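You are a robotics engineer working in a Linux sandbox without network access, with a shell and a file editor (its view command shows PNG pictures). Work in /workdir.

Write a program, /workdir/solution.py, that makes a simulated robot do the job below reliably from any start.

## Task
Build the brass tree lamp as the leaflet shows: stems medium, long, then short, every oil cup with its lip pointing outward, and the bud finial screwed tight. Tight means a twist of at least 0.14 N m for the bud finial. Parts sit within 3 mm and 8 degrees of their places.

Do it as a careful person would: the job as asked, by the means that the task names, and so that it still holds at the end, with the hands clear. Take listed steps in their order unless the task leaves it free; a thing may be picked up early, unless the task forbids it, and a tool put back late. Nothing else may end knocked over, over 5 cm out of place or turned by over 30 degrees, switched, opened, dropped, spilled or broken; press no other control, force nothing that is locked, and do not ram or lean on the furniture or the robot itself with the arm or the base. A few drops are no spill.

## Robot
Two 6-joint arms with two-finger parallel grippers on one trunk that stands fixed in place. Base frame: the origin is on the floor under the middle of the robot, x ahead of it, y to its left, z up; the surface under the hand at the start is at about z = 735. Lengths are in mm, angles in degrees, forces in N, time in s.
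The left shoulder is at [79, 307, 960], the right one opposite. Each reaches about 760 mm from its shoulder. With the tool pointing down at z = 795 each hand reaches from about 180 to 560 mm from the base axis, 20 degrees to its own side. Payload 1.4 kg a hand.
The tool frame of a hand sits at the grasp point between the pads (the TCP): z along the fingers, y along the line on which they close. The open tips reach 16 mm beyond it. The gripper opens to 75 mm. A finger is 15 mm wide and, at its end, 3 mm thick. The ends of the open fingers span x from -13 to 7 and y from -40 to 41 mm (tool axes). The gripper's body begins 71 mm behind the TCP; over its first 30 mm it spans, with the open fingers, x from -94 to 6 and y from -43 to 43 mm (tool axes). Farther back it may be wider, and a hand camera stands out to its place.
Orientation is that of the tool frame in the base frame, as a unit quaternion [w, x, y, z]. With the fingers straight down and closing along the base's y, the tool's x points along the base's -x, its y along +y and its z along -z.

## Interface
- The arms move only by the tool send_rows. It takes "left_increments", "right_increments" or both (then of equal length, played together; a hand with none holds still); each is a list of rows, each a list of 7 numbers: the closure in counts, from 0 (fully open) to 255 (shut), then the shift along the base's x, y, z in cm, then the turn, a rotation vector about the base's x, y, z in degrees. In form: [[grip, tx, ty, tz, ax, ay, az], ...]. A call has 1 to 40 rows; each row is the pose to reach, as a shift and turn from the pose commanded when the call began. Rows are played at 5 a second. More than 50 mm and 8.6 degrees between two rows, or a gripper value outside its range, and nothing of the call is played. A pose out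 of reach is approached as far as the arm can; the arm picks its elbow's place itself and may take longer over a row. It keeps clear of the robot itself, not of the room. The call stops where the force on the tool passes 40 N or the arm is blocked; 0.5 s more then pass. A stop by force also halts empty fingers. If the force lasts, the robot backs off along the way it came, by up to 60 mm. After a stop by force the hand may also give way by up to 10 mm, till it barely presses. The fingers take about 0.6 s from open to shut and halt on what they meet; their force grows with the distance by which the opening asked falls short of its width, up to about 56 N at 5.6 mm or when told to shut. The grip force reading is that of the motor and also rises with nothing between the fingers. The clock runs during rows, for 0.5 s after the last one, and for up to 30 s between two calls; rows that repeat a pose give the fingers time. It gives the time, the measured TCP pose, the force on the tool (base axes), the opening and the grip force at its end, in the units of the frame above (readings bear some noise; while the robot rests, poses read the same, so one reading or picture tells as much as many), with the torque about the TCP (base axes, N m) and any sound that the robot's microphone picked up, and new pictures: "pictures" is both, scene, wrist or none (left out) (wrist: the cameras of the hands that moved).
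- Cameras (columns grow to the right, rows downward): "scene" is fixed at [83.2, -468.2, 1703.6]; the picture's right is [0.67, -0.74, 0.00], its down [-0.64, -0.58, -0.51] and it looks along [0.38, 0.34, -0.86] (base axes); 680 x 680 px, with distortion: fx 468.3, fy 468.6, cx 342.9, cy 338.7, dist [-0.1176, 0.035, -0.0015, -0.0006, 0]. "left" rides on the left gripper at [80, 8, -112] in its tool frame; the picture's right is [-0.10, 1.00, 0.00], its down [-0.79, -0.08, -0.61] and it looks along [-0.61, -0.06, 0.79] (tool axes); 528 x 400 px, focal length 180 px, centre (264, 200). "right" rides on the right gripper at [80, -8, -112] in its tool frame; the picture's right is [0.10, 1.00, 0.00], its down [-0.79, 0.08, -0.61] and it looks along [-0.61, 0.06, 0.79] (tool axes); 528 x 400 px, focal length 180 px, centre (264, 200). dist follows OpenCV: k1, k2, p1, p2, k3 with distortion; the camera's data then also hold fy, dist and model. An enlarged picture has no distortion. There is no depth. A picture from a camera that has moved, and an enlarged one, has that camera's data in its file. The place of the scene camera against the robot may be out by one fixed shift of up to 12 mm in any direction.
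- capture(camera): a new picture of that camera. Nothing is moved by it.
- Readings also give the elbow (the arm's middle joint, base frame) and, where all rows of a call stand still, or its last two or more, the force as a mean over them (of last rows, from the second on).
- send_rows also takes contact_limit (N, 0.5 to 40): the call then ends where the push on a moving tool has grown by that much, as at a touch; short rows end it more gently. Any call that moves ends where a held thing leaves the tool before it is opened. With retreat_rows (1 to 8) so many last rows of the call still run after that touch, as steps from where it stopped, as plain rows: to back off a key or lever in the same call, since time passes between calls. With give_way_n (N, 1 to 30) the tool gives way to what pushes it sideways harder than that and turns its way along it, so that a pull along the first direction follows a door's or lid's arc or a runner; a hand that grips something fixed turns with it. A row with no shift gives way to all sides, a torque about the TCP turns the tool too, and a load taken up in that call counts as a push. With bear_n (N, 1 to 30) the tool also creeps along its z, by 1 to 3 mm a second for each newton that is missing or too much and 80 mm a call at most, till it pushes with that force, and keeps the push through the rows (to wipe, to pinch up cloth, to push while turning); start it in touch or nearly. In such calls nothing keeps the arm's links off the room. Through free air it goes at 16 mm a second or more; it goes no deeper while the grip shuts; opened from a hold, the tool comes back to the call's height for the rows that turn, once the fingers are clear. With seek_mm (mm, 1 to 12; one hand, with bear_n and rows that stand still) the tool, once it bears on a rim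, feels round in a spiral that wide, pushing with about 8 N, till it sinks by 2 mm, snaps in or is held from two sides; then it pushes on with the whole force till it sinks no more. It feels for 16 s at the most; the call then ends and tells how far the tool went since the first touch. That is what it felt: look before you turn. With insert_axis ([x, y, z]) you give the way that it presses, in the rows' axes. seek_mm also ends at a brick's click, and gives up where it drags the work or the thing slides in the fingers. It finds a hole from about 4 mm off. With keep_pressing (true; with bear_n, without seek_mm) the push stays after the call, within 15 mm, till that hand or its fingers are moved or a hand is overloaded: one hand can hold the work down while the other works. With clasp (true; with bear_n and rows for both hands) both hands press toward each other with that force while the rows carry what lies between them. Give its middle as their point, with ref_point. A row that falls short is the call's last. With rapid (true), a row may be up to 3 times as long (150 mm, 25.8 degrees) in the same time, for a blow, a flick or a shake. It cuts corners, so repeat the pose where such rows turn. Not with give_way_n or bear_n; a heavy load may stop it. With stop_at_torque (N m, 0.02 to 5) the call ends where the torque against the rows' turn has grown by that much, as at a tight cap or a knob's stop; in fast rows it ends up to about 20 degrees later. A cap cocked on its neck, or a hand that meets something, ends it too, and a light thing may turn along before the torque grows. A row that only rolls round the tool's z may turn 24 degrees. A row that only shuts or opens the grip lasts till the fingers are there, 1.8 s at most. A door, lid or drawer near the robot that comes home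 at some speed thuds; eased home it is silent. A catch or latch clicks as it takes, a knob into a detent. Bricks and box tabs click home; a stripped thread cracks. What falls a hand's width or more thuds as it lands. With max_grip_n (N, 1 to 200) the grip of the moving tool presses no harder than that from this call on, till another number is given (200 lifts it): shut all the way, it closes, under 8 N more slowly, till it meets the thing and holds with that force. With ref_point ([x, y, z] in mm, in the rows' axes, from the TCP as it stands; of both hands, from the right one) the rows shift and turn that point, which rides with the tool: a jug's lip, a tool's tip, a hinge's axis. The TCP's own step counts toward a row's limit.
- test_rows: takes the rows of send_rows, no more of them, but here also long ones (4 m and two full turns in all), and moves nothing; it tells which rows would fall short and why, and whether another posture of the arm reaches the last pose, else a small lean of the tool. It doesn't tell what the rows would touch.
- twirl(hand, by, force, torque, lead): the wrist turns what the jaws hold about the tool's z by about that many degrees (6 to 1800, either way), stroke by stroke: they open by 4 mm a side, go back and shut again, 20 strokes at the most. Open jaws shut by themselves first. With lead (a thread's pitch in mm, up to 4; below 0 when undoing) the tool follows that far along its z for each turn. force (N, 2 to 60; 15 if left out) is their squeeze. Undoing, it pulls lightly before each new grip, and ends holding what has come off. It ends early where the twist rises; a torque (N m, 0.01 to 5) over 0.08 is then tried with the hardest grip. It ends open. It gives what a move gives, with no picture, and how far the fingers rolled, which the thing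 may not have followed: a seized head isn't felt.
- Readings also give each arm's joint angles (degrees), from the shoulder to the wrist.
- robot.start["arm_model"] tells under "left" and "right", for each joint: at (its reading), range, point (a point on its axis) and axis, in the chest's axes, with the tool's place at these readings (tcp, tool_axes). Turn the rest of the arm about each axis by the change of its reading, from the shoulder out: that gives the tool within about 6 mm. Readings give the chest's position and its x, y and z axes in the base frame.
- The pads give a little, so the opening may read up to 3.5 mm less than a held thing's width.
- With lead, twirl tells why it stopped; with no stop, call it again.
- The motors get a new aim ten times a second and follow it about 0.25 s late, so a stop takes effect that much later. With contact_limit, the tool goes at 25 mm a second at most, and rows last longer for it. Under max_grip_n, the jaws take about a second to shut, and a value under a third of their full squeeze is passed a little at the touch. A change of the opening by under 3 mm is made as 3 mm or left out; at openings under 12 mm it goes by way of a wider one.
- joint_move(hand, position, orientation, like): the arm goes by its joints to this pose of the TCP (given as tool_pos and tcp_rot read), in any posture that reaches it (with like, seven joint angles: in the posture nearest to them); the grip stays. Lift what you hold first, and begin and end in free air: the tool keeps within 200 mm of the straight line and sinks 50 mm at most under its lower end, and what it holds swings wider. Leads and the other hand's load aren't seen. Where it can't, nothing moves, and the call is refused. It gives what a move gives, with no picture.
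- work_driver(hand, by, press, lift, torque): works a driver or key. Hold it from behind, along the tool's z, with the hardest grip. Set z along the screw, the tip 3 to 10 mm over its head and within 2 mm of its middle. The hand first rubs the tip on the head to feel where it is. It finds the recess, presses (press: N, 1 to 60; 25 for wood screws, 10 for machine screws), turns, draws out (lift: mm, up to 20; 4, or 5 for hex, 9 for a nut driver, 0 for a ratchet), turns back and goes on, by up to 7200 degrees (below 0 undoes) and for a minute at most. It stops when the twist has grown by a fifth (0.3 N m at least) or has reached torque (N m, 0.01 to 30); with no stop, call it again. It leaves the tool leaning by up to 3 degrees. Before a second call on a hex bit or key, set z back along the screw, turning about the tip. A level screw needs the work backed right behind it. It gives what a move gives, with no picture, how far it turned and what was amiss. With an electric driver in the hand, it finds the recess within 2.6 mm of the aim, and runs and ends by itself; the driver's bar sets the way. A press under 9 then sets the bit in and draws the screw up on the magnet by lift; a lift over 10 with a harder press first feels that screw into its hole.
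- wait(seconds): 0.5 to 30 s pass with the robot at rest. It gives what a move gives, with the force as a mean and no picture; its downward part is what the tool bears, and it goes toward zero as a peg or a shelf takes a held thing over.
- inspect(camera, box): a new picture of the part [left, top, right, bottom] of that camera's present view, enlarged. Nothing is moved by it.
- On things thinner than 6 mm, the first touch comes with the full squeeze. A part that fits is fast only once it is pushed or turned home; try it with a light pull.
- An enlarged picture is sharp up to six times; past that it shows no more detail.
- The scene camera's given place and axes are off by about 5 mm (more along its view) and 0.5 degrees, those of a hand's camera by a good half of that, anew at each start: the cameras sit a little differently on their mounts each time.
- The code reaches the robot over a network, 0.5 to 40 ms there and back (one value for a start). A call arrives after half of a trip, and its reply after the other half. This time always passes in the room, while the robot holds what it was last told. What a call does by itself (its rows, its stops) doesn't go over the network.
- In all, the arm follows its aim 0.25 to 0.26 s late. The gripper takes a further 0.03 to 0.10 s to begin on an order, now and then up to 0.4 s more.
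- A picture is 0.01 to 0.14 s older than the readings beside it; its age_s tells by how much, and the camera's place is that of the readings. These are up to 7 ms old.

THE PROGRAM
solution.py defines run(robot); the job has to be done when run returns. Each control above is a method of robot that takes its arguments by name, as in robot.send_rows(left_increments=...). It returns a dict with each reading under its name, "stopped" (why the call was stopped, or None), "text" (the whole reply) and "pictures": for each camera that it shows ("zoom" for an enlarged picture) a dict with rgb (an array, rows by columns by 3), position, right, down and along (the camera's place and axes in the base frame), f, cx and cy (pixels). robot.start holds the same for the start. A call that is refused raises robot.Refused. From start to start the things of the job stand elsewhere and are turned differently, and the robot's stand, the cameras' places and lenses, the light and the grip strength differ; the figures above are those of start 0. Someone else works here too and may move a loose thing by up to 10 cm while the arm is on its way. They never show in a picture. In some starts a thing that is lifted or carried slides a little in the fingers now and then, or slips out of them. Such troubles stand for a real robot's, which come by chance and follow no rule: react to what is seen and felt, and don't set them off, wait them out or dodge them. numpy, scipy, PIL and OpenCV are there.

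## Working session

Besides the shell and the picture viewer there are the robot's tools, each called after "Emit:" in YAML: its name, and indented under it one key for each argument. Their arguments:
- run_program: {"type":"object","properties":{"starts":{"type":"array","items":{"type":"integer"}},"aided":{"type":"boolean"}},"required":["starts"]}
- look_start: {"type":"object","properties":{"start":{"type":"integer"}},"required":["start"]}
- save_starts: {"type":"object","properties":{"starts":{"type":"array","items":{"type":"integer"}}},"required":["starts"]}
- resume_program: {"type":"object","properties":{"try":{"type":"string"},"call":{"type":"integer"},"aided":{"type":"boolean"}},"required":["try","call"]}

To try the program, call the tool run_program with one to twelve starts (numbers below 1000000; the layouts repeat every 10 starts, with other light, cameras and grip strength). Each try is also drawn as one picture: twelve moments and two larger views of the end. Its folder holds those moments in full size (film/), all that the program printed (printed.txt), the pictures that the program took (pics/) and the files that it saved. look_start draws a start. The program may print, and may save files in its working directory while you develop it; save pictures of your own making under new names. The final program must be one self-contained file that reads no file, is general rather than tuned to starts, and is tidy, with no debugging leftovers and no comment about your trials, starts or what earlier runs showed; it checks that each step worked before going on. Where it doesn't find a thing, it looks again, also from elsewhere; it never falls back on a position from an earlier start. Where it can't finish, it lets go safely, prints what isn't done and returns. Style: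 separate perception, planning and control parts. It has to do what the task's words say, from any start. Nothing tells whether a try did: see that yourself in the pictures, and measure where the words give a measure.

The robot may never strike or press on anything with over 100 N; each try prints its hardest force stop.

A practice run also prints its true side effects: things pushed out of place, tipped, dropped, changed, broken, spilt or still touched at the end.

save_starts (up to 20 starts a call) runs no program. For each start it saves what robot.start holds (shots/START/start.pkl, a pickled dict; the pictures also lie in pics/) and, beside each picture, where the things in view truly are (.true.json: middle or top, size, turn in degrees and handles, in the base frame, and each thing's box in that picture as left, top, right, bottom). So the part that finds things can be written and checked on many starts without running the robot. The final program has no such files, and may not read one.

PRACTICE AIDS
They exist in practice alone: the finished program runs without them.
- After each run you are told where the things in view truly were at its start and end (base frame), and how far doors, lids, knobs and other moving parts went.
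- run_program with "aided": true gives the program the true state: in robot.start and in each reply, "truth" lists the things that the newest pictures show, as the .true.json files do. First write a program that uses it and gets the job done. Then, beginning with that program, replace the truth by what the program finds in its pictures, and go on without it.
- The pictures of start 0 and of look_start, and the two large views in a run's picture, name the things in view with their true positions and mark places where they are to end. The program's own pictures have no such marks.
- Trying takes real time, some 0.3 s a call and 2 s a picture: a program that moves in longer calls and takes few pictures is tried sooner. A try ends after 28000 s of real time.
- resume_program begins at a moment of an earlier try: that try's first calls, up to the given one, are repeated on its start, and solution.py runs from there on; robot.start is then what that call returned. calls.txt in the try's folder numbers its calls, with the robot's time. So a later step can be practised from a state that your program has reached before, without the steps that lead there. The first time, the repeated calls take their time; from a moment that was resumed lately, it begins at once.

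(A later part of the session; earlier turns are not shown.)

View /workdir/view/m0.png

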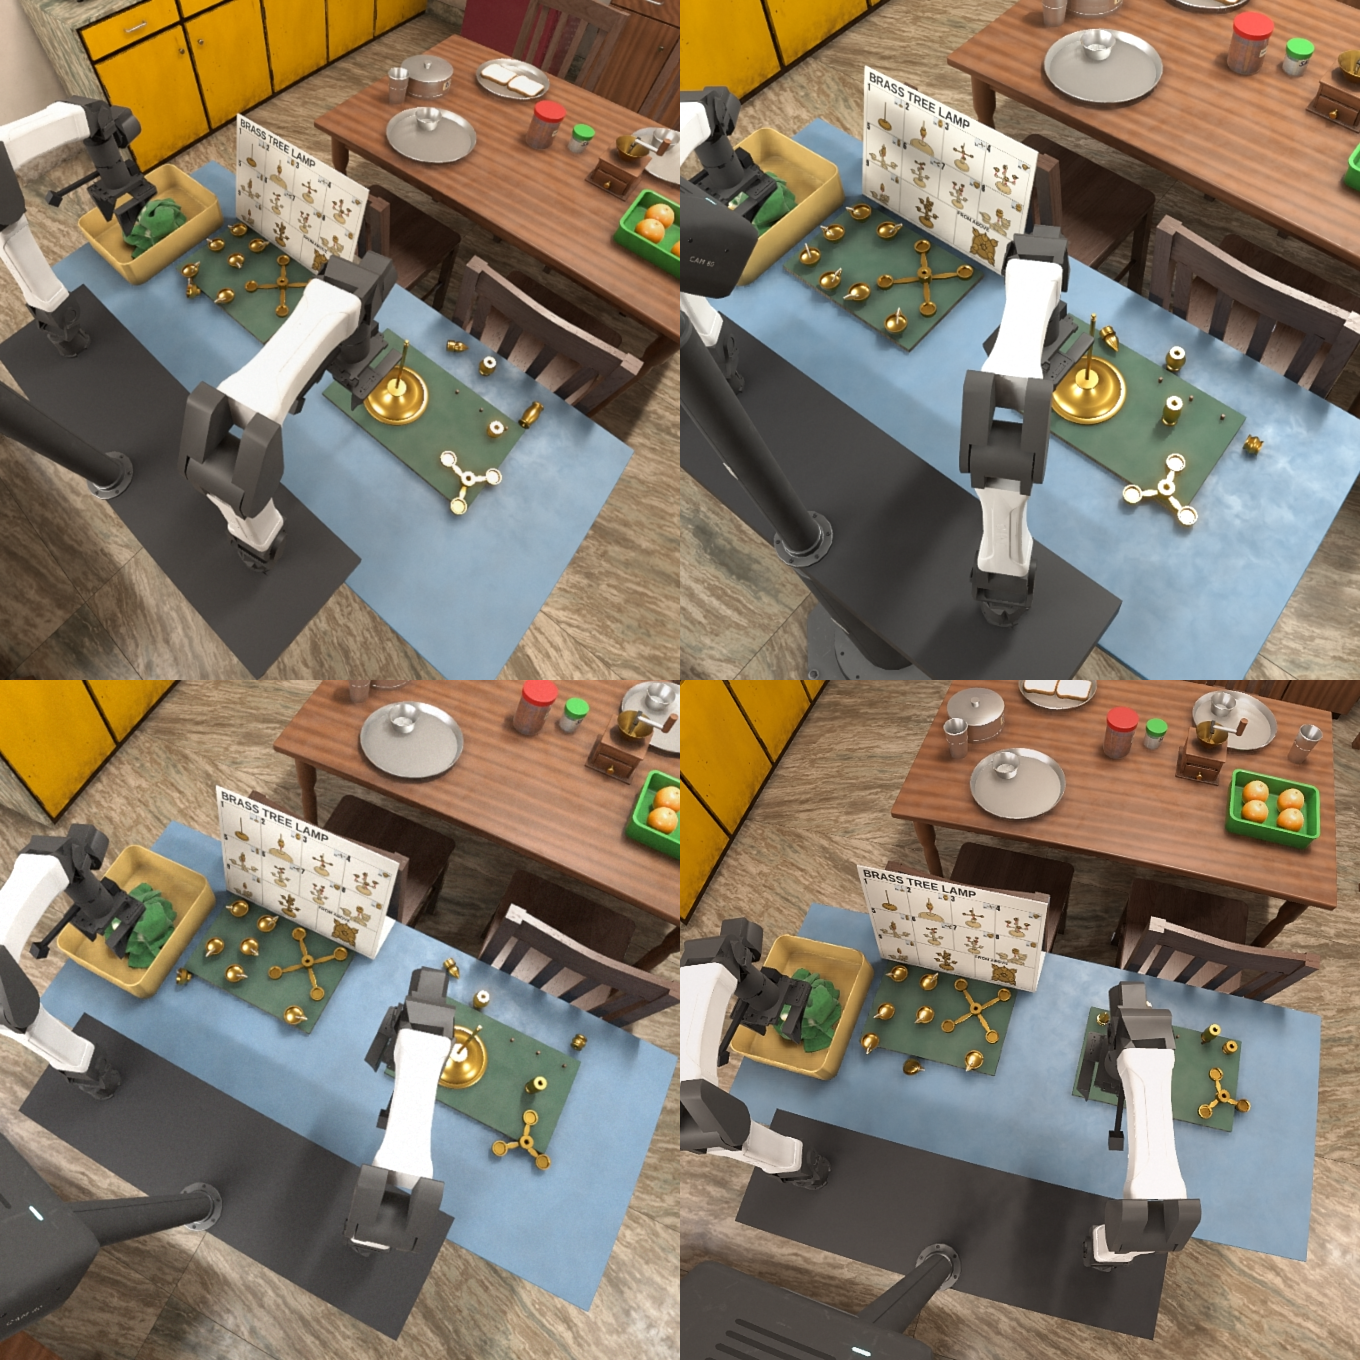

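View /workdir/view/m4.png

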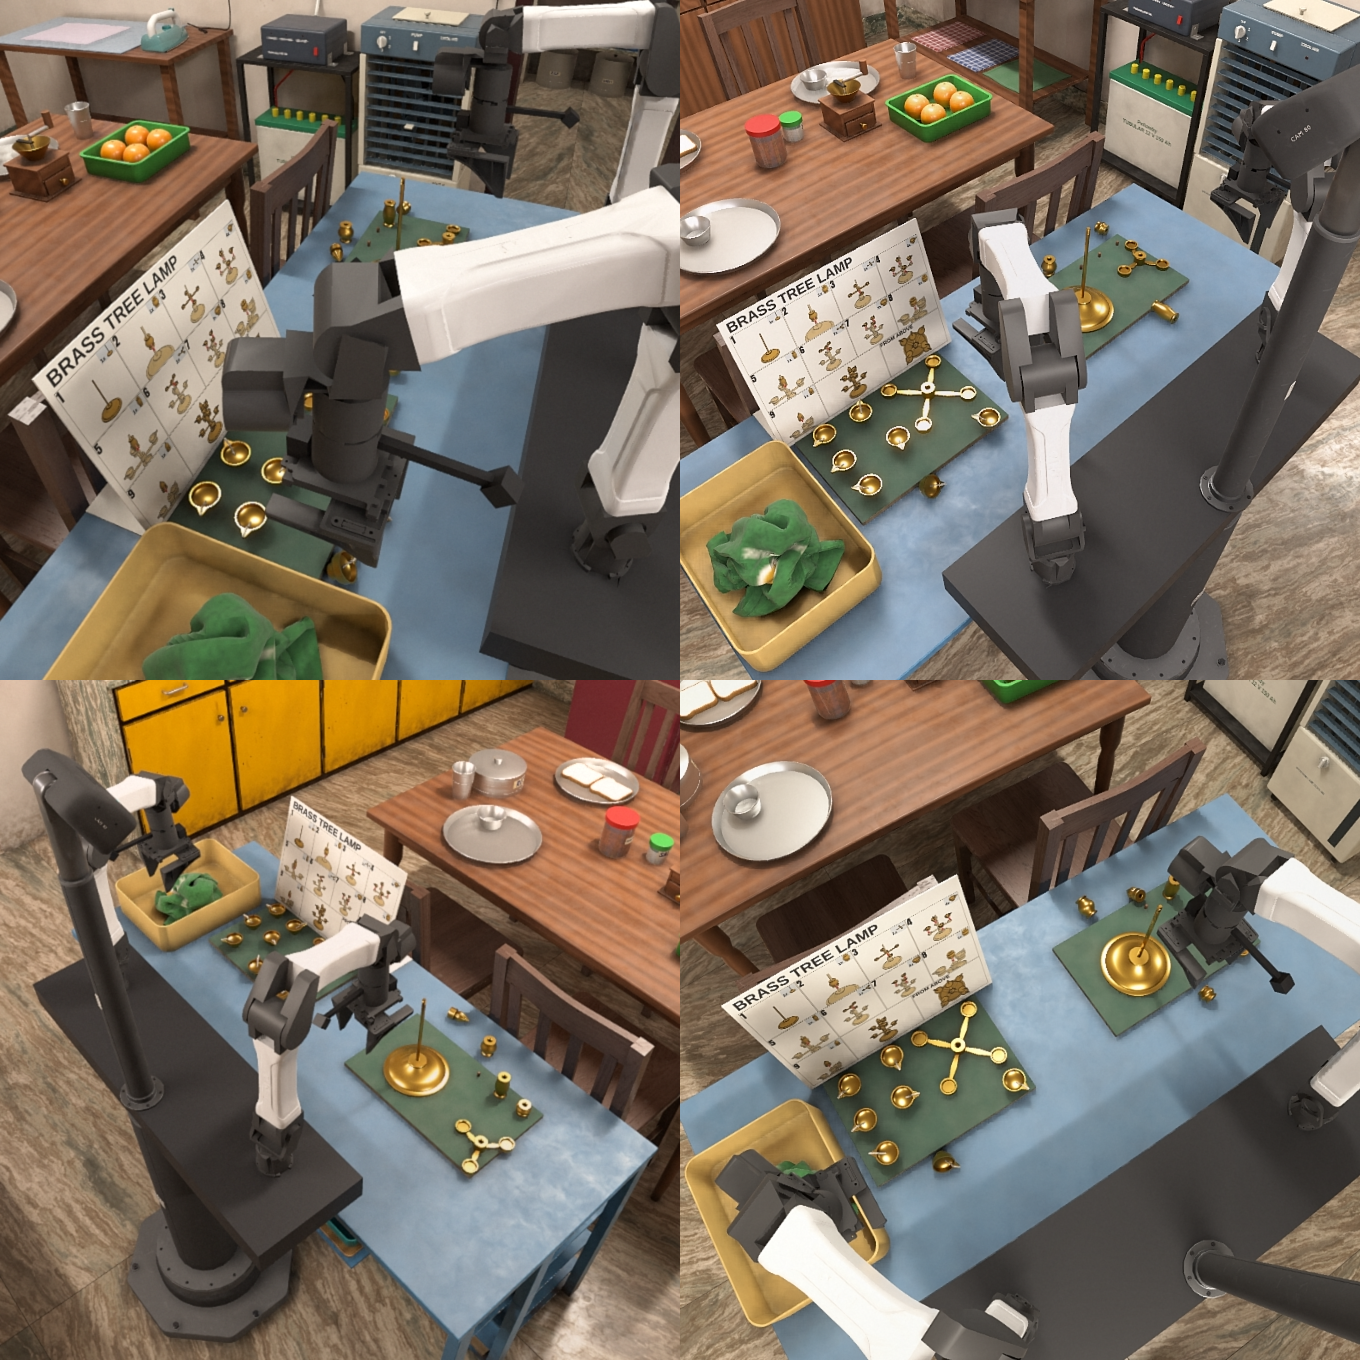

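View /workdir/view/m8.png

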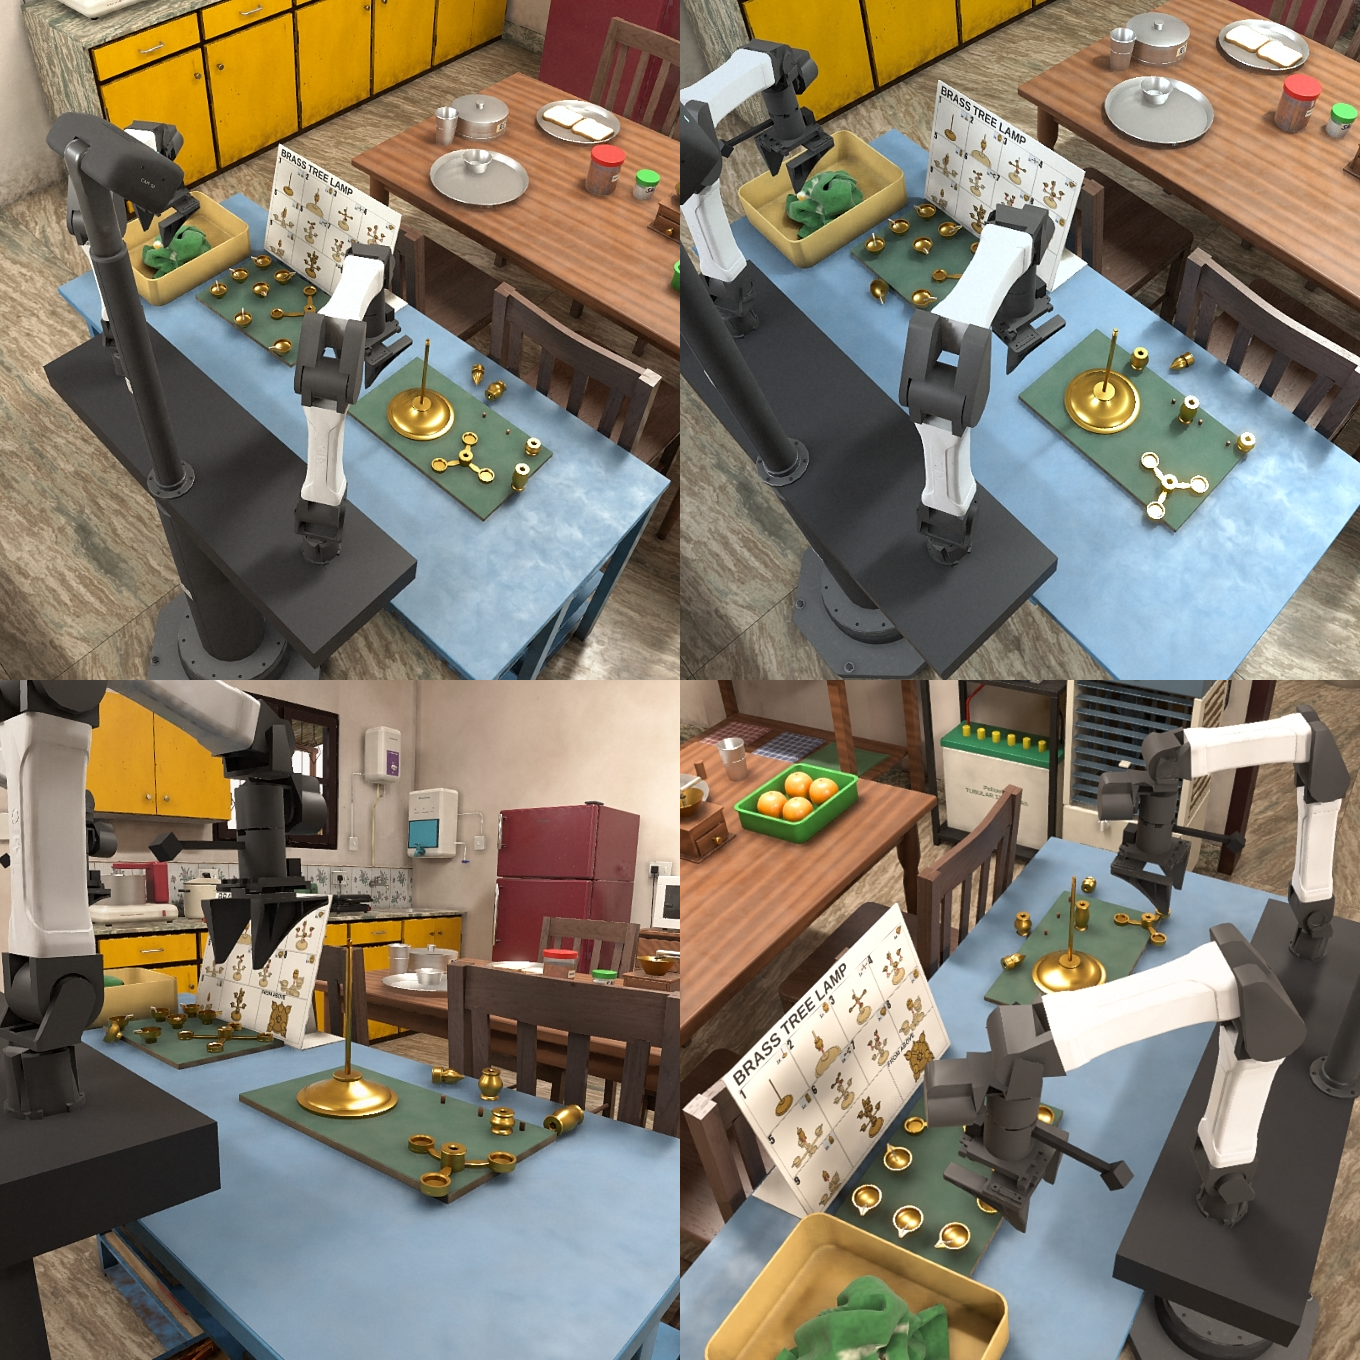

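```bash
cd /workdir; cat > solution.py <<'EOF'
import numpy as np, pickle
from PIL import Image
def run(robot):
    s=robot.start
    print(s['truth'])
    for i,box in enumerate([[40,195,320,415],[60,230,190,360],[150,200,280,330],[200,260,330,390],[100,300,230,430],[400,190,520,310],[130,370,270,510],[230,320,360,450]]):
        r=robot.inspect(camera='scene',box=box)
        z=r['pictures']['zoom']
        print({k:(v if k!='rgb' else v.shape) for k,v in z.items()}, r['text'])
        Image.fromarray(z['rgb']).save(f'z{i}.png')
EOF
```

```text
(no output)
```

Emit:
run_program:
  starts: [7]
  aided: true

```text
start 7: the program ran to its end; ended at 2 s after 8 calls; force stops 0; side effects: none; picture: runs/003_start7/film.png
truly, at the start (base frame, mm): medium lamp stem middle [642.0, -250.0, 753.0], turned -125.0 degrees; four-armed crown middle [520.0, 140.0, 759.0], turned -90.0 degrees; brass oil cup middle [416.0, 360.0, 760.0], turned 60.0 degrees; brass oil cup middle [487.0, 366.0, 760.0], turned 100.0 degrees; brass oil cup middle [561.0, 360.0, 760.0], turned 110.0 degrees; brass oil cup middle [398.0, 84.0, 760.0], turned -155.0 degrees; long lamp stem middle [573.0, -425.0, 777.0], turned -90.0 degrees; three-armed crown middle [442.0, -451.0, 759.0], turned -23.0 degrees; brass oil cup middle [349.0, 273.0, 747.0], turned -128.0 degrees; brass oil cup middle [486.0, 275.0, 760.0], turned -110.0 degrees; brass oil cup middle [563.0, 259.0, 760.0], turned -180.0 degrees; short lamp stem middle [342.0, -344.0, 751.0], turned 97.0 degrees; bud finial middle [616.0, -358.0, 752.0], turned 2.0 degrees; lamp foot middle [478.0, -260.0, 863.0], turned -90.0 degrees; green school t-shirt middle [423.0, 561.0, 769.0], its own corners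 (two of the hem, then the upper outer ends) [[436.0, 528.0, 745.0], [440.0, 554.0, 740.0], [508.0, 619.0, 740.0], [321.0, 534.0, 740.0]], the middle of its top edge [405.0, 605.0, 741.0], 22% lying open; washing basket middle [420.0, 555.0, 780.0], turned 0.0 degrees
truly, at the end (base frame, mm): medium lamp stem middle [642.0, -250.0, 753.0], turned -125.0 degrees; four-armed crown middle [520.0, 140.0, 759.0], turned -90.0 degrees; brass oil cup middle [416.0, 360.0, 760.0], turned 60.0 degrees; brass oil cup middle [487.0, 366.0, 760.0], turned 100.0 degrees; brass oil cup middle [561.0, 360.0, 760.0], turned 110.0 degrees; brass oil cup middle [398.0, 84.0, 760.0], turned -155.0 degrees; long lamp stem middle [573.0, -425.0, 777.0], turned -90.0 degrees; three-armed crown middle [442.0, -451.0, 759.0], turned -23.0 degrees; brass oil cup middle [349.0, 273.0, 747.0], turned -128.0 degrees; brass oil cup middle [486.0, 275.0, 760.0], turned -110.0 degrees; brass oil cup middle [563.0, 259.0, 760.0], turned -180.0 degrees; short lamp stem middle [342.0, -344.0, 751.0], turned 97.0 degrees; bud finial middle [616.0, -358.0, 752.0], turned 2.0 degrees; lamp foot middle [478.0, -260.0, 863.0], turned -90.0 degrees; green school t-shirt middle [423.0, 561.0, 769.0], its own corners (two of the hem, then the upper outer ends) [[436.0, 528.0, 745.0], [440.0, 554.0, 740.0], [508.0, 619.0, 740.0], [321.0, 534.0, 740.0]], the middle of its top edge [405.0, 605.0, 741.0], 22% lying open; washing basket middle [420.0, 555.0, 780.0], turned 0.0 degrees
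0, 250.0, 90.0], 'yaw': 0.0, 'tilt': 0, 'foot_top_z': [735.0, 825.0]}]
{'position': array([ 181.7,  187.6, 1802.3]), 'right': array([-0.5404, -0.8414,  0.    ]), 'down': array([-0.7948,  0.5104, -0.3284]), 'along': array([ 0.2763, -0.1774, -0.9446]), 'f': 1291.4, 'cx': 733.2, 'cy': 421.1, 'age_s': 0.092, 'rgb': (680, 680, 3)} 2.33 times; it has an f, cx and cy of its own
{'position': array([ 181.7,  187.6, 1802.3]), 'right': array([-0.5404, -0.8414,  0.    ]), 'down': array([-0.7948,  0.5104, -0.3284]), 'along': array([ 0.2763, -0.1774, -0.9446]), 'f': 2734.1, 'cx': 1439.5, 'cy': 561.1, 'age_s': 0.088, 'rgb': (680, 680, 3)} 4.92 times; it has an f, cx and cy of its own
{'position': array([ 181.7,  187.6, 1802.3]), 'right': array([-0.5404, -0.8414,  0.    ]), 'down': array([-0.7948,  0.5104, -0.3284]), 'along': array([ 0.2763, -0.1774, -0.9446]), 'f': 2822.1, 'cx': 1000.0, 'cy': 721.2, 'age_s': 0.094, 'rgb': (680, 680, 3)} 5.08 times; it has an f, cx and cy of its own
{'position': array([ 181.7,  187.6, 1802.3]), 'right': array([-0.5404, -0.8414,  0.    ]), 'down': array([-0.7948,  0.5104, -0.3284]), 'along': array([ 0.2763, -0.1774, -0.9446]), 'f': 2874.9, 'cx': 746.8, 'cy': 411.1, 'age_s': 0.101, 'rgb': (680, 680, 3)} 5.18 times; it has an f, cx and cy of its own
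{'position': array([ 181.7,  187.6, 1802.3]), 'right': array([-0.5404, -0.8414,  0.    ]), 'down': array([-0.7948,  0.5104, -0.3284]), 'along': array([ 0.2763, -0.1774, -0.9446]), 'f': 2783.7, 'cx': 1248.9, 'cy': 203.3, 'age_s': 0.107, 'rgb': (680, 680, 3)} 5.01 times; it has an f, cx and cy of its own
{'position': array([ 181.7,  187.6, 1802.3]), 'right': array([-0.5404, -0.8414,  0.    ]), 'down': array([-0.7948,  0.5104, -0.3284]), 'along': array([ 0.2763, -0.1774, -0.9446]), 'f': 3056.9, 'cx': -314.9, 'cy': 835.9, 'age_s': 0.103, 'rgb': (680, 680, 3)} 5.51 times; it has an f, cx and cy of its own
{'position': array([ 181.7,  187.6, 1802.3]), 'right': array([-0.5404, -0.8414,  0.    ]), 'down': array([-0.7948,  0.5104, -0.3284]), 'along': array([ 0.2763, -0.1774, -0.9446]), 'f': 2586.0, 'cx': 1020.3, 'cy': -144.1, 'age_s': 0.106, 'rgb': (680, 680, 3)} 4.66 times; it has an f, cx and cy of its own
{'position': array([ 181.7,  187.6, 1802.3]), 'right': array([-0.5404, -0.8414,  0.    ]), 'down': array([-0.7948,  0.5104, -0.3284]), 'along': array([ 0.2763, -0.1774, -0.9446]), 'f': 2876.8, 'cx': 590.7, 'cy': 97.1, 'age_s': 0.099, 'rgb': (680, 680, 3)} 5.18 times; it has an f, cx and cy of its own
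```

```bash
cd /workdir; ls -R runs/003_start7 | head -60; cat runs/003_start7/calls.txt; head -c 3000 runs/003_start7/printed.txt
```

```text
runs/003_start7:
calls.txt
film
film.png
pics
printed.txt
solution.py
z0.png
z1.png
z2.png
z3.png
z4.png
z5.png
z6.png
z7.png

runs/003_start7/film:
00_0s.png
01_0s.png
02_0s.png
03_0s.png
04_0s.png
05_0s.png
06_2s.png
07_2s.png
08_2s.png
09_2s.png
10_2s.png
11_2s.png

runs/003_start7/pics:
000_left.json
000_left.png
000_right.json
000_right.png
000_scene.json
000_scene.png
001_zoom.json
001_zoom.png
002_zoom.json
002_zoom.png
003_zoom.json
003_zoom.png
004_zoom.json
004_zoom.png
005_zoom.json
005_zoom.png
006_zoom.json
006_zoom.png
007_zoom.json
007_zoom.png
008_zoom.json
008_zoom.png
1 0.1 s inspect
2 0.3 s inspect
3 0.5 s inspect
4 0.8 s inspect
5 1.0 s inspect
6 1.2 s inspect
7 1.5 s inspect
8 1.8 s inspect
[{'name': 'medium lamp stem', 'centre': [642.0, -250.0, 753.0], 'size': [38.0, 36.0, 44.0], 'yaw': -125.0, 'tilt': 75, 'foot_top_z': [725.0, 782.0]}, {'name': 'four-armed crown', 'centre': [520.0, 140.0, 759.0], 'size': [145.0, 145.0, 24.0], 'yaw': -90.0, 'tilt': 0, 'foot_top_z': [747.0, 771.0]}, {'name': 'brass oil cup', 'centre': [416.0, 360.0, 760.0], 'size': [54.0, 41.0, 26.0], 'yaw': 60.0, 'tilt': 0, 'foot_top_z': [747.0, 773.0]}, {'name': 'brass oil cup', 'centre': [487.0, 366.0, 760.0], 'size': [54.0, 41.0, 26.0], 'yaw': 100.0, 'tilt': 0, 'foot_top_z': [747.0, 773.0]}, {'name': 'brass oil cup', 'centre': [561.0, 360.0, 760.0], 'size': [54.0, 41.0, 26.0], 'yaw': 110.0, 'tilt': 0, 'foot_top_z': [747.0, 773.0]}, {'name': 'brass oil cup', 'centre': [398.0, 84.0, 760.0], 'size': [54.0, 41.0, 26.0], 'yaw': -155.0, 'tilt': 0, 'foot_top_z': [747.0, 773.0]}, {'name': 'long lamp stem', 'centre': [573.0, -425.0, 777.0], 'size':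 [32.0, 30.0, 60.0], 'yaw': -90.0, 'tilt': 0, 'foot_top_z': [747.0, 807.0]}, {'name': 'three-armed crown', 'centre': [442.0, -451.0, 759.0], 'size': [129.0, 116.0, 24.0], 'yaw': -23.0, 'tilt': 0, 'foot_top_z': [747.0, 771.0]}, {'name': 'brass oil cup', 'centre': [349.0, 273.0, 747.0], 'size': [54.0, 41.0, 26.0], 'yaw': -128.0, 'tilt': 56, 'foot_top_z': [712.0, 782.0]}, {'name': 'brass oil cup', 'centre': [486.0, 275.0, 760.0], 'size': [54.0, 41.0, 26.0], 'yaw': -110.0, 'tilt': 0, 'foot_top_z': [747.0, 773.0]}, {'name': 'brass oil cup', 'centre': [563.0, 259.0, 760.0], 'size': [54.0, 41.0, 26.0], 'yaw': -180.0, 'tilt': 0, 'foot_top_z': [747.0, 773.0]}, {'name': 'short lamp stem', 'centre': [342.0, -344.0, 751.0], 'size': [33.0, 31.0, 28.0], 'yaw': 97.0, 'tilt': 90, 'foot_top_z': [730.0, 771.0]}, {'name': 'bud finial', 'centre': [616.0, -358.0, 752.0], 'size': [27.0, 27.0, 52.0], 'yaw': 2.0, 'tilt': 127, 'foot_top_z': [725.0, 778.0]}, {'name': 'lamp foot', 'centre': [478.0, -260.0, 863.0], 'size': [146.0, 146.0, 233.0], 'yaw': -90.0, 'tilt': 0, 'foot_top_z': [747.0, 980.0]}, {'name': 'green school t-shirt', 'centre': [423.0, 561.0, 769.0], 'corners': [[373.0, 653.0, 740.0], [320.0, 511.0, 747.0], [450.0, 480.0, 751.0], [527.0, 632.0, 741.0]], 'top_z': 840.0, 'own_corners': [[436.0, 528.0, 745.0], [440.0, 554.0, 740.0], [508.0, 619.0, 740.0], [321.0, 534.0, 740.0]], 'lies_open': 0.22, 'neck': [405.0, 605.0, 741.0]}, {'name': 'washing basket', 'centre': [420.0, 555.0, 780.0], 'size': [320.0, 250.0, 90.0], 'yaw': 0.0, 'tilt': 0, 'foot_top_z': [735.0, 825.0]}]
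{'position': array([ 181.7,  187.6, 1802.3]), 'right': array([-0.5404, -0.8414,  0.    ]), 'down': array([-0.7948,  0.5104, -0.3284]), 'along': array([ 0.2763, -0.1774, -0.9446]), 'f': 1291.4, 'cx': 733.2, 'cy': 421.1, 'age_s': 0.092, 'rgb': (680, 680, 3)} 2.33 times; it has an f, cx and cy of its own
{'position': array([ 181.7,  187.6, 1802.3]), 'right': array([-0.5404, -0.8414,  0.    ]), 'down': array([-0.7948,  0.5104, -0.3284]), 'along': array([ 0.2763, -0.1774, -0.9446]),
```

View /workdir/runs/003_start7/film.png

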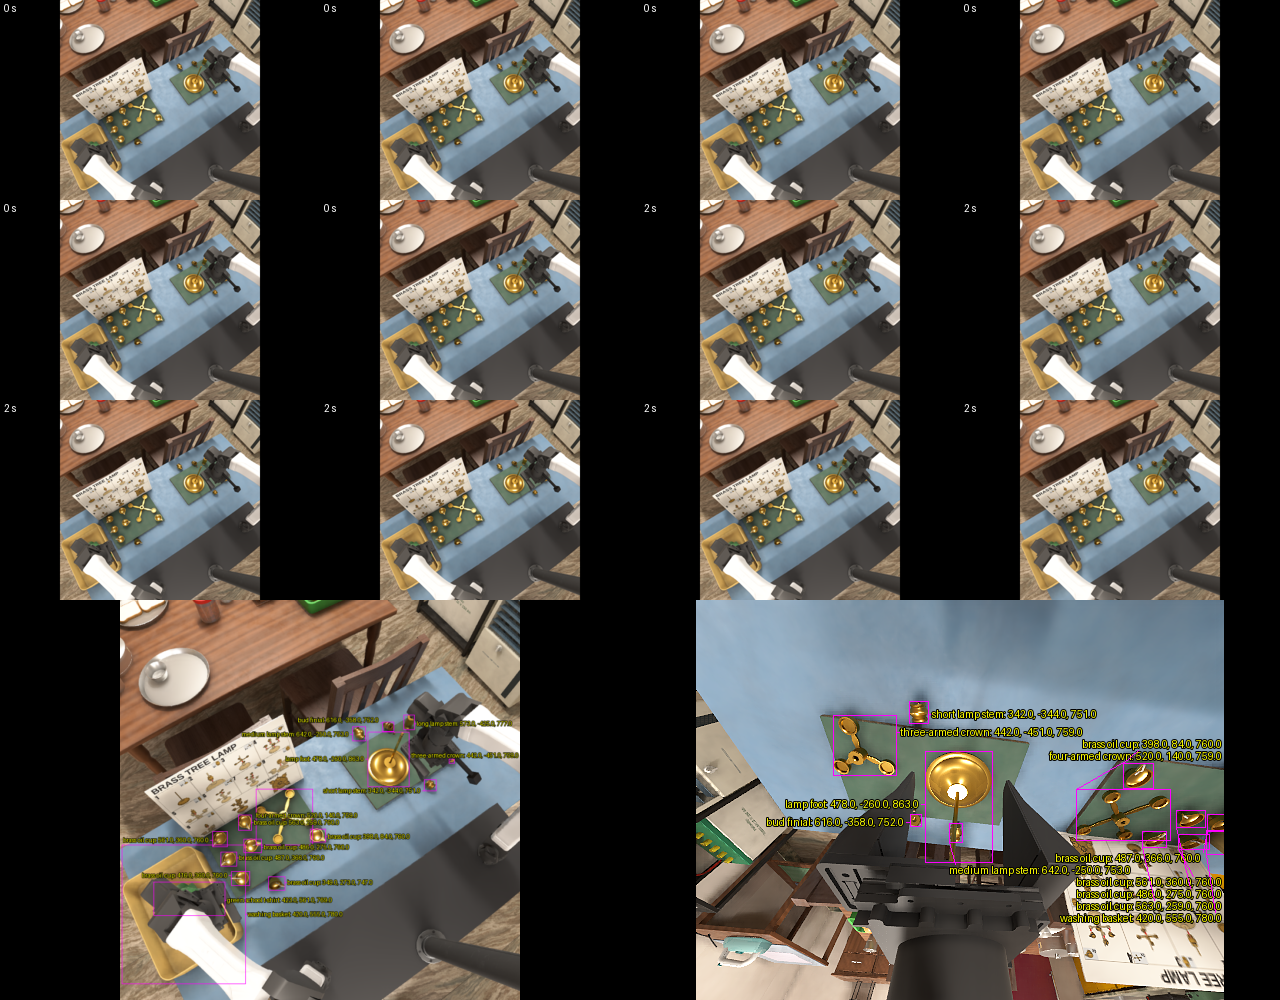

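```bash
cd /workdir; python3 -c "
import numpy as np
from PIL import Image
ims=[np.array(Image.open(f'runs/003_start7/z{i}.png')) for i in range(8)]
Image.fromarray(np.vstack([np.hstack(ims[1:3]),np.hstack(ims[3:5])])).save('view/a.png')
Image.fromarray(np.hstack(ims[5:8])).save('view/b.png')
"
```

```text
(no output)
```

View /workdir/view/a.png

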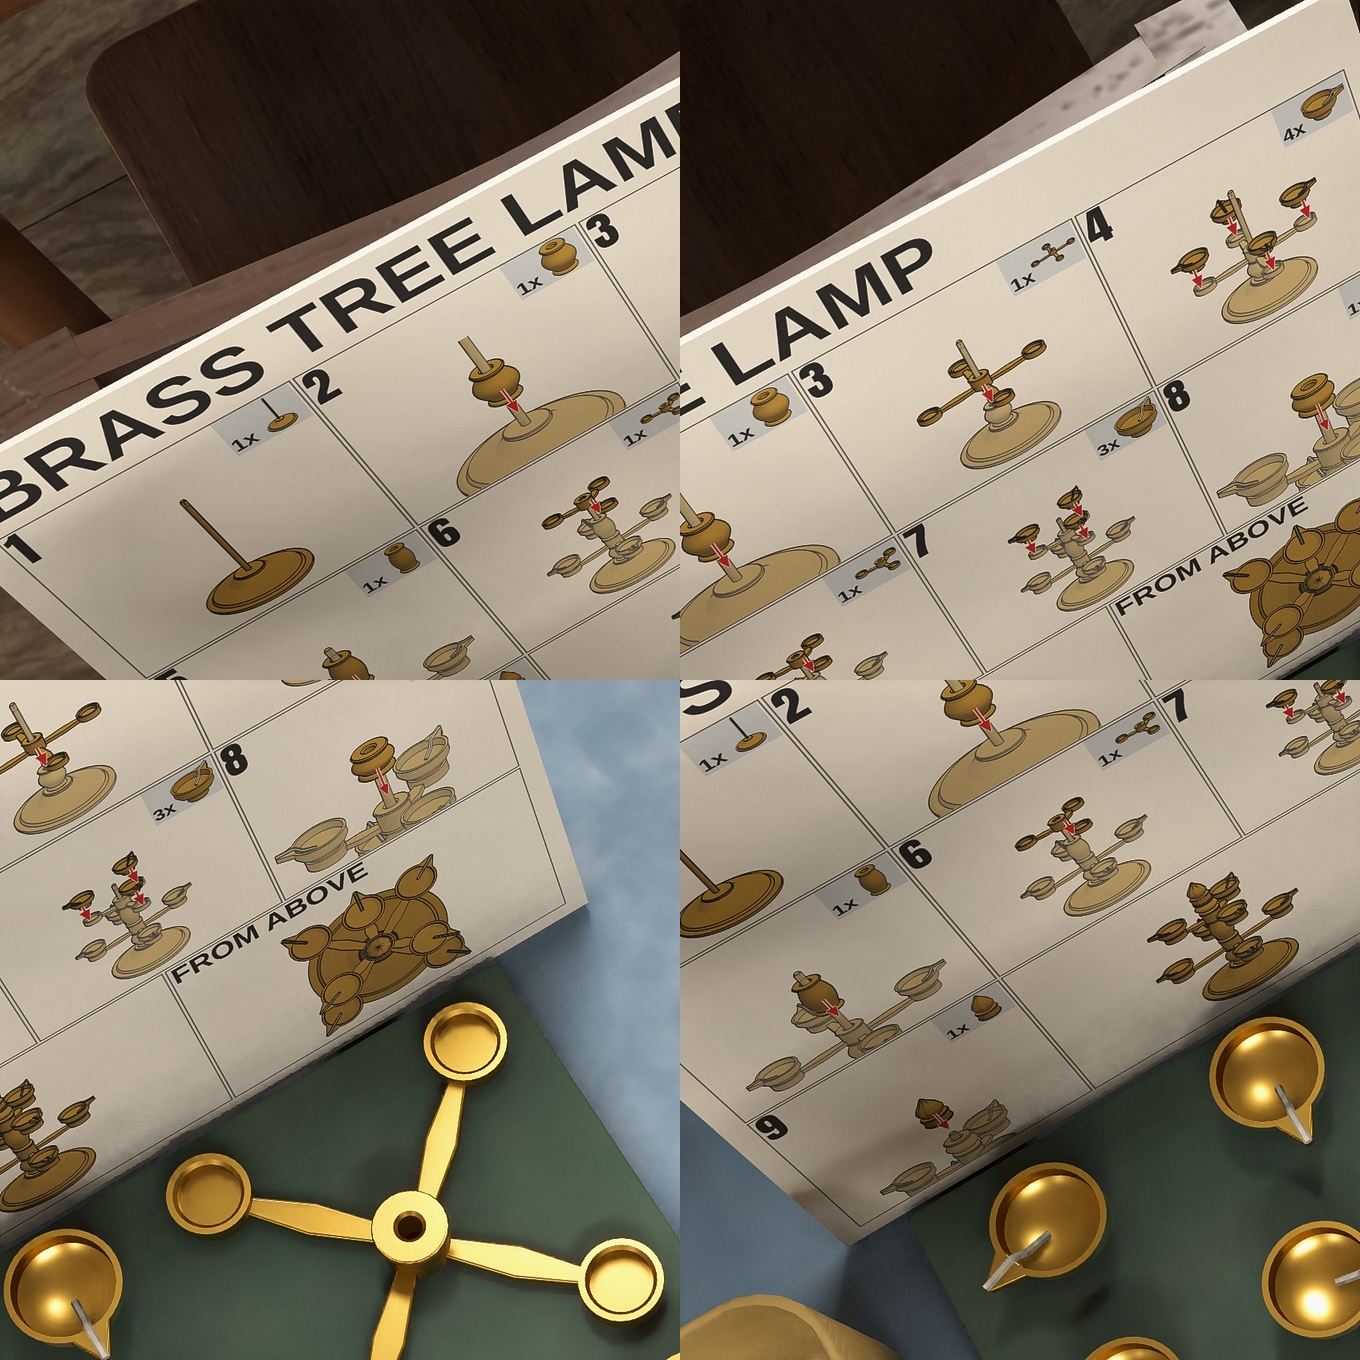

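View /workdir/view/b.png

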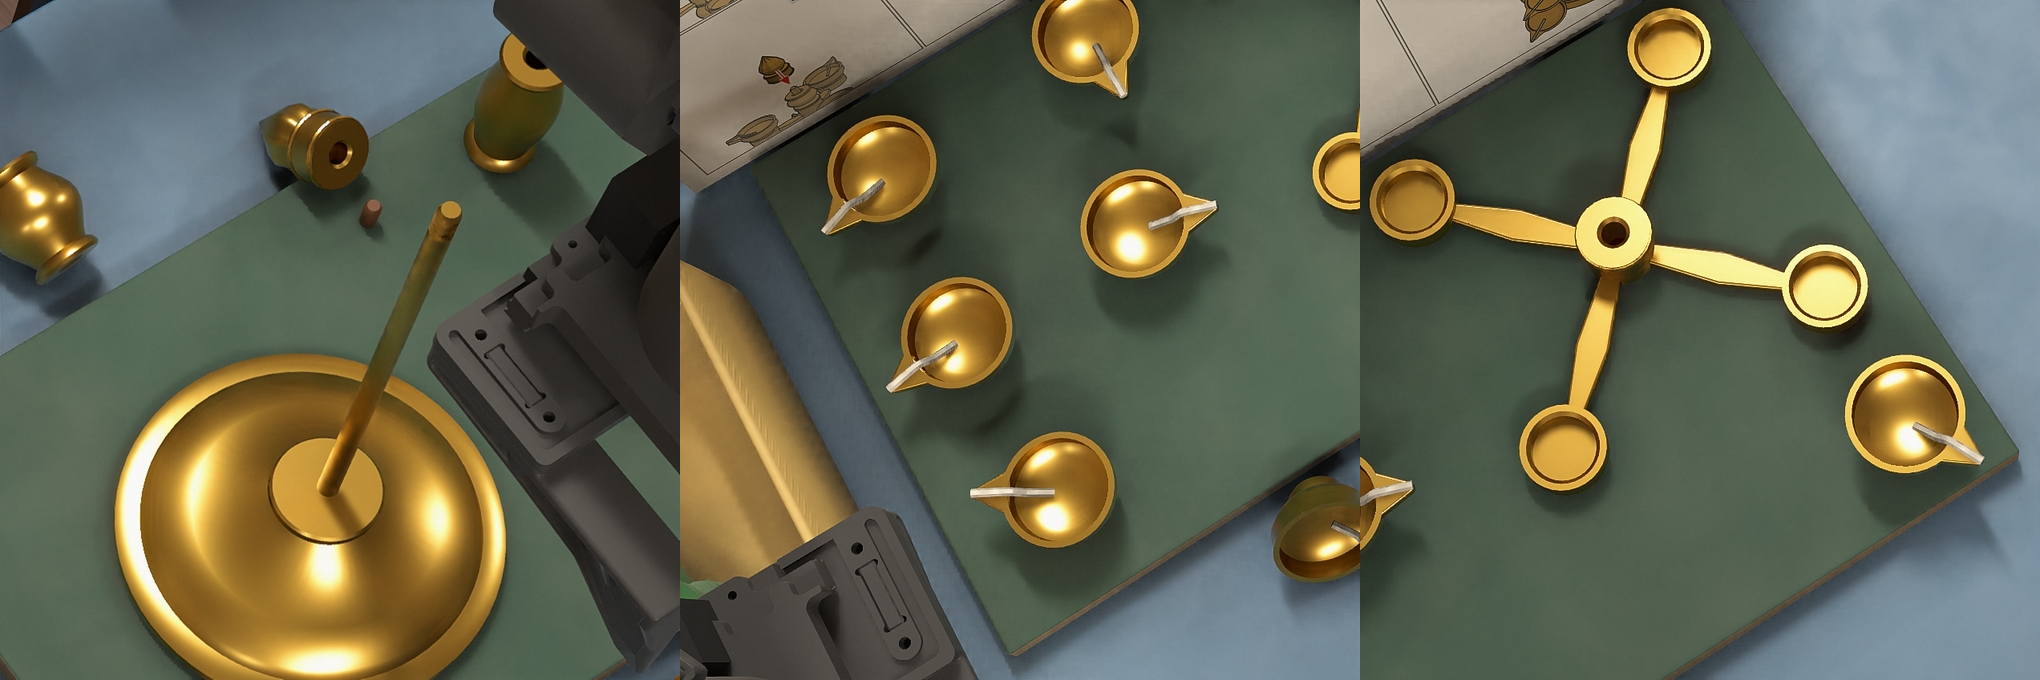

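```bash
cd /workdir; cat > solution.py <<'EOF'
import numpy as np, pickle, cv2, os, time
from PIL import Image
def proj(c,P):
    d=np.array(P,float)-c['position']; x=d@c['right']/(d@c['along']); y=d@c['down']/(d@c['along'])
    k=c['dist']; r2=x*x+y*y; s=1+k[0]*r2+k[1]*r2*r2
    return c['cx']+c['f']*x*s, c['cy']+c['f']*y*s
def run(robot):
    print(os.getcwd(), os.path.exists('/workdir/view'), os.cpu_count())
    s=robot.start; c=s['pictures']['scene']
    out=[]
    pts=[(t['name'],t['centre']) for t in s['truth'] if 'shirt' not in t['name'] and 'basket' not in t['name'] and 'foot' not in t['name']]
    f=[t for t in s['truth'] if 'foot' in t['name']][0]['centre']
    pts+=[('footlow',[f[0],f[1],770]),('foottop',[f[0],f[1],950]),('leaf',[640,130,790])]
    for n,p in pts:
        u,v=proj(c,p); u=int(np.clip(u,57,680-57)); v=int(np.clip(v,57,680-57))
        r=robot.inspect(camera='scene',box=[u-56,v-56,u+56,v+56])
        out.append((n,p,r['pictures']['zoom']))
    pickle.dump((out,s['truth']),open('z.pkl','wb'))
EOF
```

```text
(no output)
```

Emit:
run_program:
  starts: [10,19]
  aided: true

```text
start 10: the program ran to its end; ended at 1 s after 16 calls; force stops 0; side effects: none; picture: runs/004_start10/film.png
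truly, at the start (base frame, mm): medium lamp stem middle [669.0, -376.0, 757.0], turned -153.0 degrees; four-armed crown middle [520.0, 140.0, 759.0], turned -90.0 degrees; brass oil cup middle [391.0, 344.0, 760.0], turned 2.0 degrees; brass oil cup middle [487.0, 366.0, 760.0], turned 100.0 degrees; brass oil cup middle [561.0, 360.0, 760.0], turned 110.0 degrees; brass oil cup middle [390.0, 212.0, 760.0], turned 175.0 degrees; long lamp stem middle [637.0, -515.0, 750.0], turned 88.0 degrees; three-armed crown middle [428.0, -476.0, 759.0], turned -12.0 degrees; brass oil cup middle [360.0, 303.0, 751.0], turned 46.0 degrees; brass oil cup middle [486.0, 275.0, 760.0], turned -110.0 degrees; brass oil cup middle [563.0, 272.0, 760.0], turned -30.0 degrees; short lamp stem middle [551.0, -473.0, 761.0], turned -163.0 degrees; bud finial middle [672.0, -294.0, 748.0], turned -57.0 degrees; lamp foot middle [478.0, -260.0, 863.0], turned -90.0 degrees; green school t-shirt middle [423.0, 561.0, 769.0], its own corners (two of the hem, then the upper outer ends) [[436.0, 528.0, 745.0], [440.0, 554.0, 740.0], [508.0, 619.0, 740.0], [321.0, 534.0, 740.0]], the middle of its top edge [405.0, 605.0, 741.0], 22% lying open; washing basket middle [420.0, 555.0, 780.0], turned 0.0 degrees
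truly, at the end (base frame, mm): medium lamp stem middle [669.0, -376.0, 757.0], turned -153.0 degrees; four-armed crown middle [520.0, 140.0, 759.0], turned -90.0 degrees; brass oil cup middle [391.0, 344.0, 760.0], turned 2.0 degrees; brass oil cup middle [487.0, 366.0, 760.0], turned 100.0 degrees; brass oil cup middle [561.0, 360.0, 760.0], turned 110.0 degrees; brass oil cup middle [390.0, 212.0, 760.0], turned 175.0 degrees; long lamp stem middle [637.0, -515.0, 750.0], turned 88.0 degrees; three-armed crown middle [428.0, -476.0, 759.0], turned -12.0 degrees; brass oil cup middle [360.0, 303.0, 751.0], turned 46.0 degrees; brass oil cup middle [486.0, 275.0, 760.0], turned -110.0 degrees; brass oil cup middle [563.0, 272.0, 760.0], turned -30.0 degrees; short lamp stem middle [551.0, -473.0, 761.0], turned -163.0 degrees; bud finial middle [672.0, -294.0, 748.0], turned -57.0 degrees; lamp foot middle [478.0, -260.0, 863.0], turned -90.0 degrees; green school t-shirt middle [423.0, 561.0, 769.0], its own corners (two of the hem, then the upper outer ends) [[436.0, 528.0, 745.0], [440.0, 554.0, 740.0], [508.0, 619.0, 740.0], [321.0, 534.0, 740.0]], the middle of its top edge [405.0, 605.0, 741.0], 22% lying open; washing basket middle [420.0, 555.0, 780.0], turned 0.0 degrees
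/workdir/runs/004_start10 True 2

start 19: the program ran to its end; ended at 0 s after 16 calls; force stops 0; side effects: none; picture: runs/004_start19/film.png
truly, at the start (base frame, mm): medium lamp stem middle [592.0, -255.0, 769.0], turned 125.0 degrees; four-armed crown middle [520.0, 140.0, 759.0], turned -90.0 degrees; brass oil cup middle [416.0, 360.0, 760.0], turned 60.0 degrees; brass oil cup middle [487.0, 366.0, 760.0], turned 100.0 degrees; brass oil cup middle [561.0, 360.0, 760.0], turned 110.0 degrees; brass oil cup middle [391.0, 161.0, 760.0], turned -54.0 degrees; long lamp stem middle [563.0, -398.0, 777.0], turned -7.0 degrees; three-armed crown middle [413.0, -466.0, 759.0], turned 105.0 degrees; brass oil cup middle [351.0, 256.0, 747.0], turned -110.0 degrees; brass oil cup middle [486.0, 275.0, 760.0], turned -110.0 degrees; brass oil cup middle [563.0, 272.0, 760.0], turned -30.0 degrees; short lamp stem middle [594.0, -514.0, 761.0], turned -29.0 degrees; bud finial middle [655.0, -313.0, 748.0], turned 156.0 degrees; green school t-shirt middle [423.0, 561.0, 769.0], its own corners (two of the hem, then the upper outer ends) [[436.0, 528.0, 745.0], [440.0, 554.0, 740.0], [508.0, 619.0, 740.0], [321.0, 534.0, 740.0]], the middle of its top edge [405.0, 605.0, 741.0], 22% lying open; washing basket middle [420.0, 555.0, 780.0], turned 0.0 degrees; lamp foot middle [478.0, -260.0, 863.0], turned -90.0 degrees
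truly, at the end (base frame, mm): medium lamp stem middle [592.0, -255.0, 769.0], turned 125.0 degrees; four-armed crown middle [520.0, 140.0, 759.0], turned -90.0 degrees; brass oil cup middle [416.0, 360.0, 760.0], turned 60.0 degrees; brass oil cup middle [487.0, 366.0, 760.0], turned 100.0 degrees; brass oil cup middle [561.0, 360.0, 760.0], turned 110.0 degrees; brass oil cup middle [391.0, 161.0, 760.0], turned -54.0 degrees; long lamp stem middle [563.0, -398.0, 777.0], turned -7.0 degrees; three-armed crown middle [413.0, -466.0, 759.0], turned 105.0 degrees; brass oil cup middle [351.0, 256.0, 747.0], turned -110.0 degrees; brass oil cup middle [486.0, 275.0, 760.0], turned -110.0 degrees; brass oil cup middle [563.0, 272.0, 760.0], turned -30.0 degrees; short lamp stem middle [594.0, -514.0, 761.0], turned -29.0 degrees; bud finial middle [655.0, -313.0, 748.0], turned 156.0 degrees; green school t-shirt middle [423.0, 561.0, 769.0], its own corners (two of the hem, then the upper outer ends) [[436.0, 528.0, 745.0], [440.0, 554.0, 740.0], [508.0, 619.0, 740.0], [321.0, 534.0, 740.0]], the middle of its top edge [405.0, 605.0, 741.0], 22% lying open; washing basket middle [420.0, 555.0, 780.0], turned 0.0 degrees; lamp foot middle [478.0, -260.0, 863.0], turned -90.0 degrees
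/workdir/runs/004_start19 True 2
```

```bash
cd /workdir; python3 -c "
import numpy as np,pickle
from PIL import Image
a,_=pickle.load(open('runs/004_start10/z.pkl','rb'))
b,_=pickle.load(open('runs/004_start19/z.pkl','rb'))
print([(i,x[0],x[2]['f']) for i,x in enumerate(a)]); print([(i,x[0]) for i,x in enumerate(b)])
def cr(x,s=170): return x[2]['rgb'][340-s:340+s,340-s:340+s]
import cv2
def up(x,s=120): return cv2.resize(cr(x,s),(480,480),interpolation=cv2.INTER_CUBIC)
r1=np.hstack([up(b[0],140),up(b[6],160),up(b[11],140),up(b[12],140)])
r2=np.hstack([up(a[0],140),up(a[6],160),up(a[11],140),up(a[12],140)])
r3=np.hstack([up(a[5],100),up(a[8],100),up(b[8],100),up(b[5],100)])
Image.fromarray(np.vstack([r1,r2,r3])).save('view/a.png')
Image.fromarray(np.hstack([a[7][2]['rgb'],a[13][2]['rgb'],a[14][2]['rgb']])).save('view/b.png')
"
```

```text
[(0, 'medium lamp stem', 3471.0), (1, 'four-armed crown', 3540.7), (2, 'brass oil cup', 3424.5), (3, 'brass oil cup', 3473.7), (4, 'brass oil cup', 3510.9), (5, 'brass oil cup', 3455.4), (6, 'long lamp stem', 3337.3), (7, 'three-armed crown', 3463.2), (8, 'brass oil cup', 3409.1), (9, 'brass oil cup', 3494.9), (10, 'brass oil cup', 3532.6), (11, 'short lamp stem', 3429.6), (12, 'bud finial', 3521.6), (13, 'footlow', 3568.2), (14, 'foottop', 3582.2), (15, 'leaf', 3579.4)]
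[(0, 'medium lamp stem'), (1, 'four-armed crown'), (2, 'brass oil cup'), (3, 'brass oil cup'), (4, 'brass oil cup'), (5, 'brass oil cup'), (6, 'long lamp stem'), (7, 'three-armed crown'), (8, 'brass oil cup'), (9, 'brass oil cup'), (10, 'brass oil cup'), (11, 'short lamp stem'), (12, 'bud finial'), (13, 'footlow'), (14, 'foottop'), (15, 'leaf')]
```

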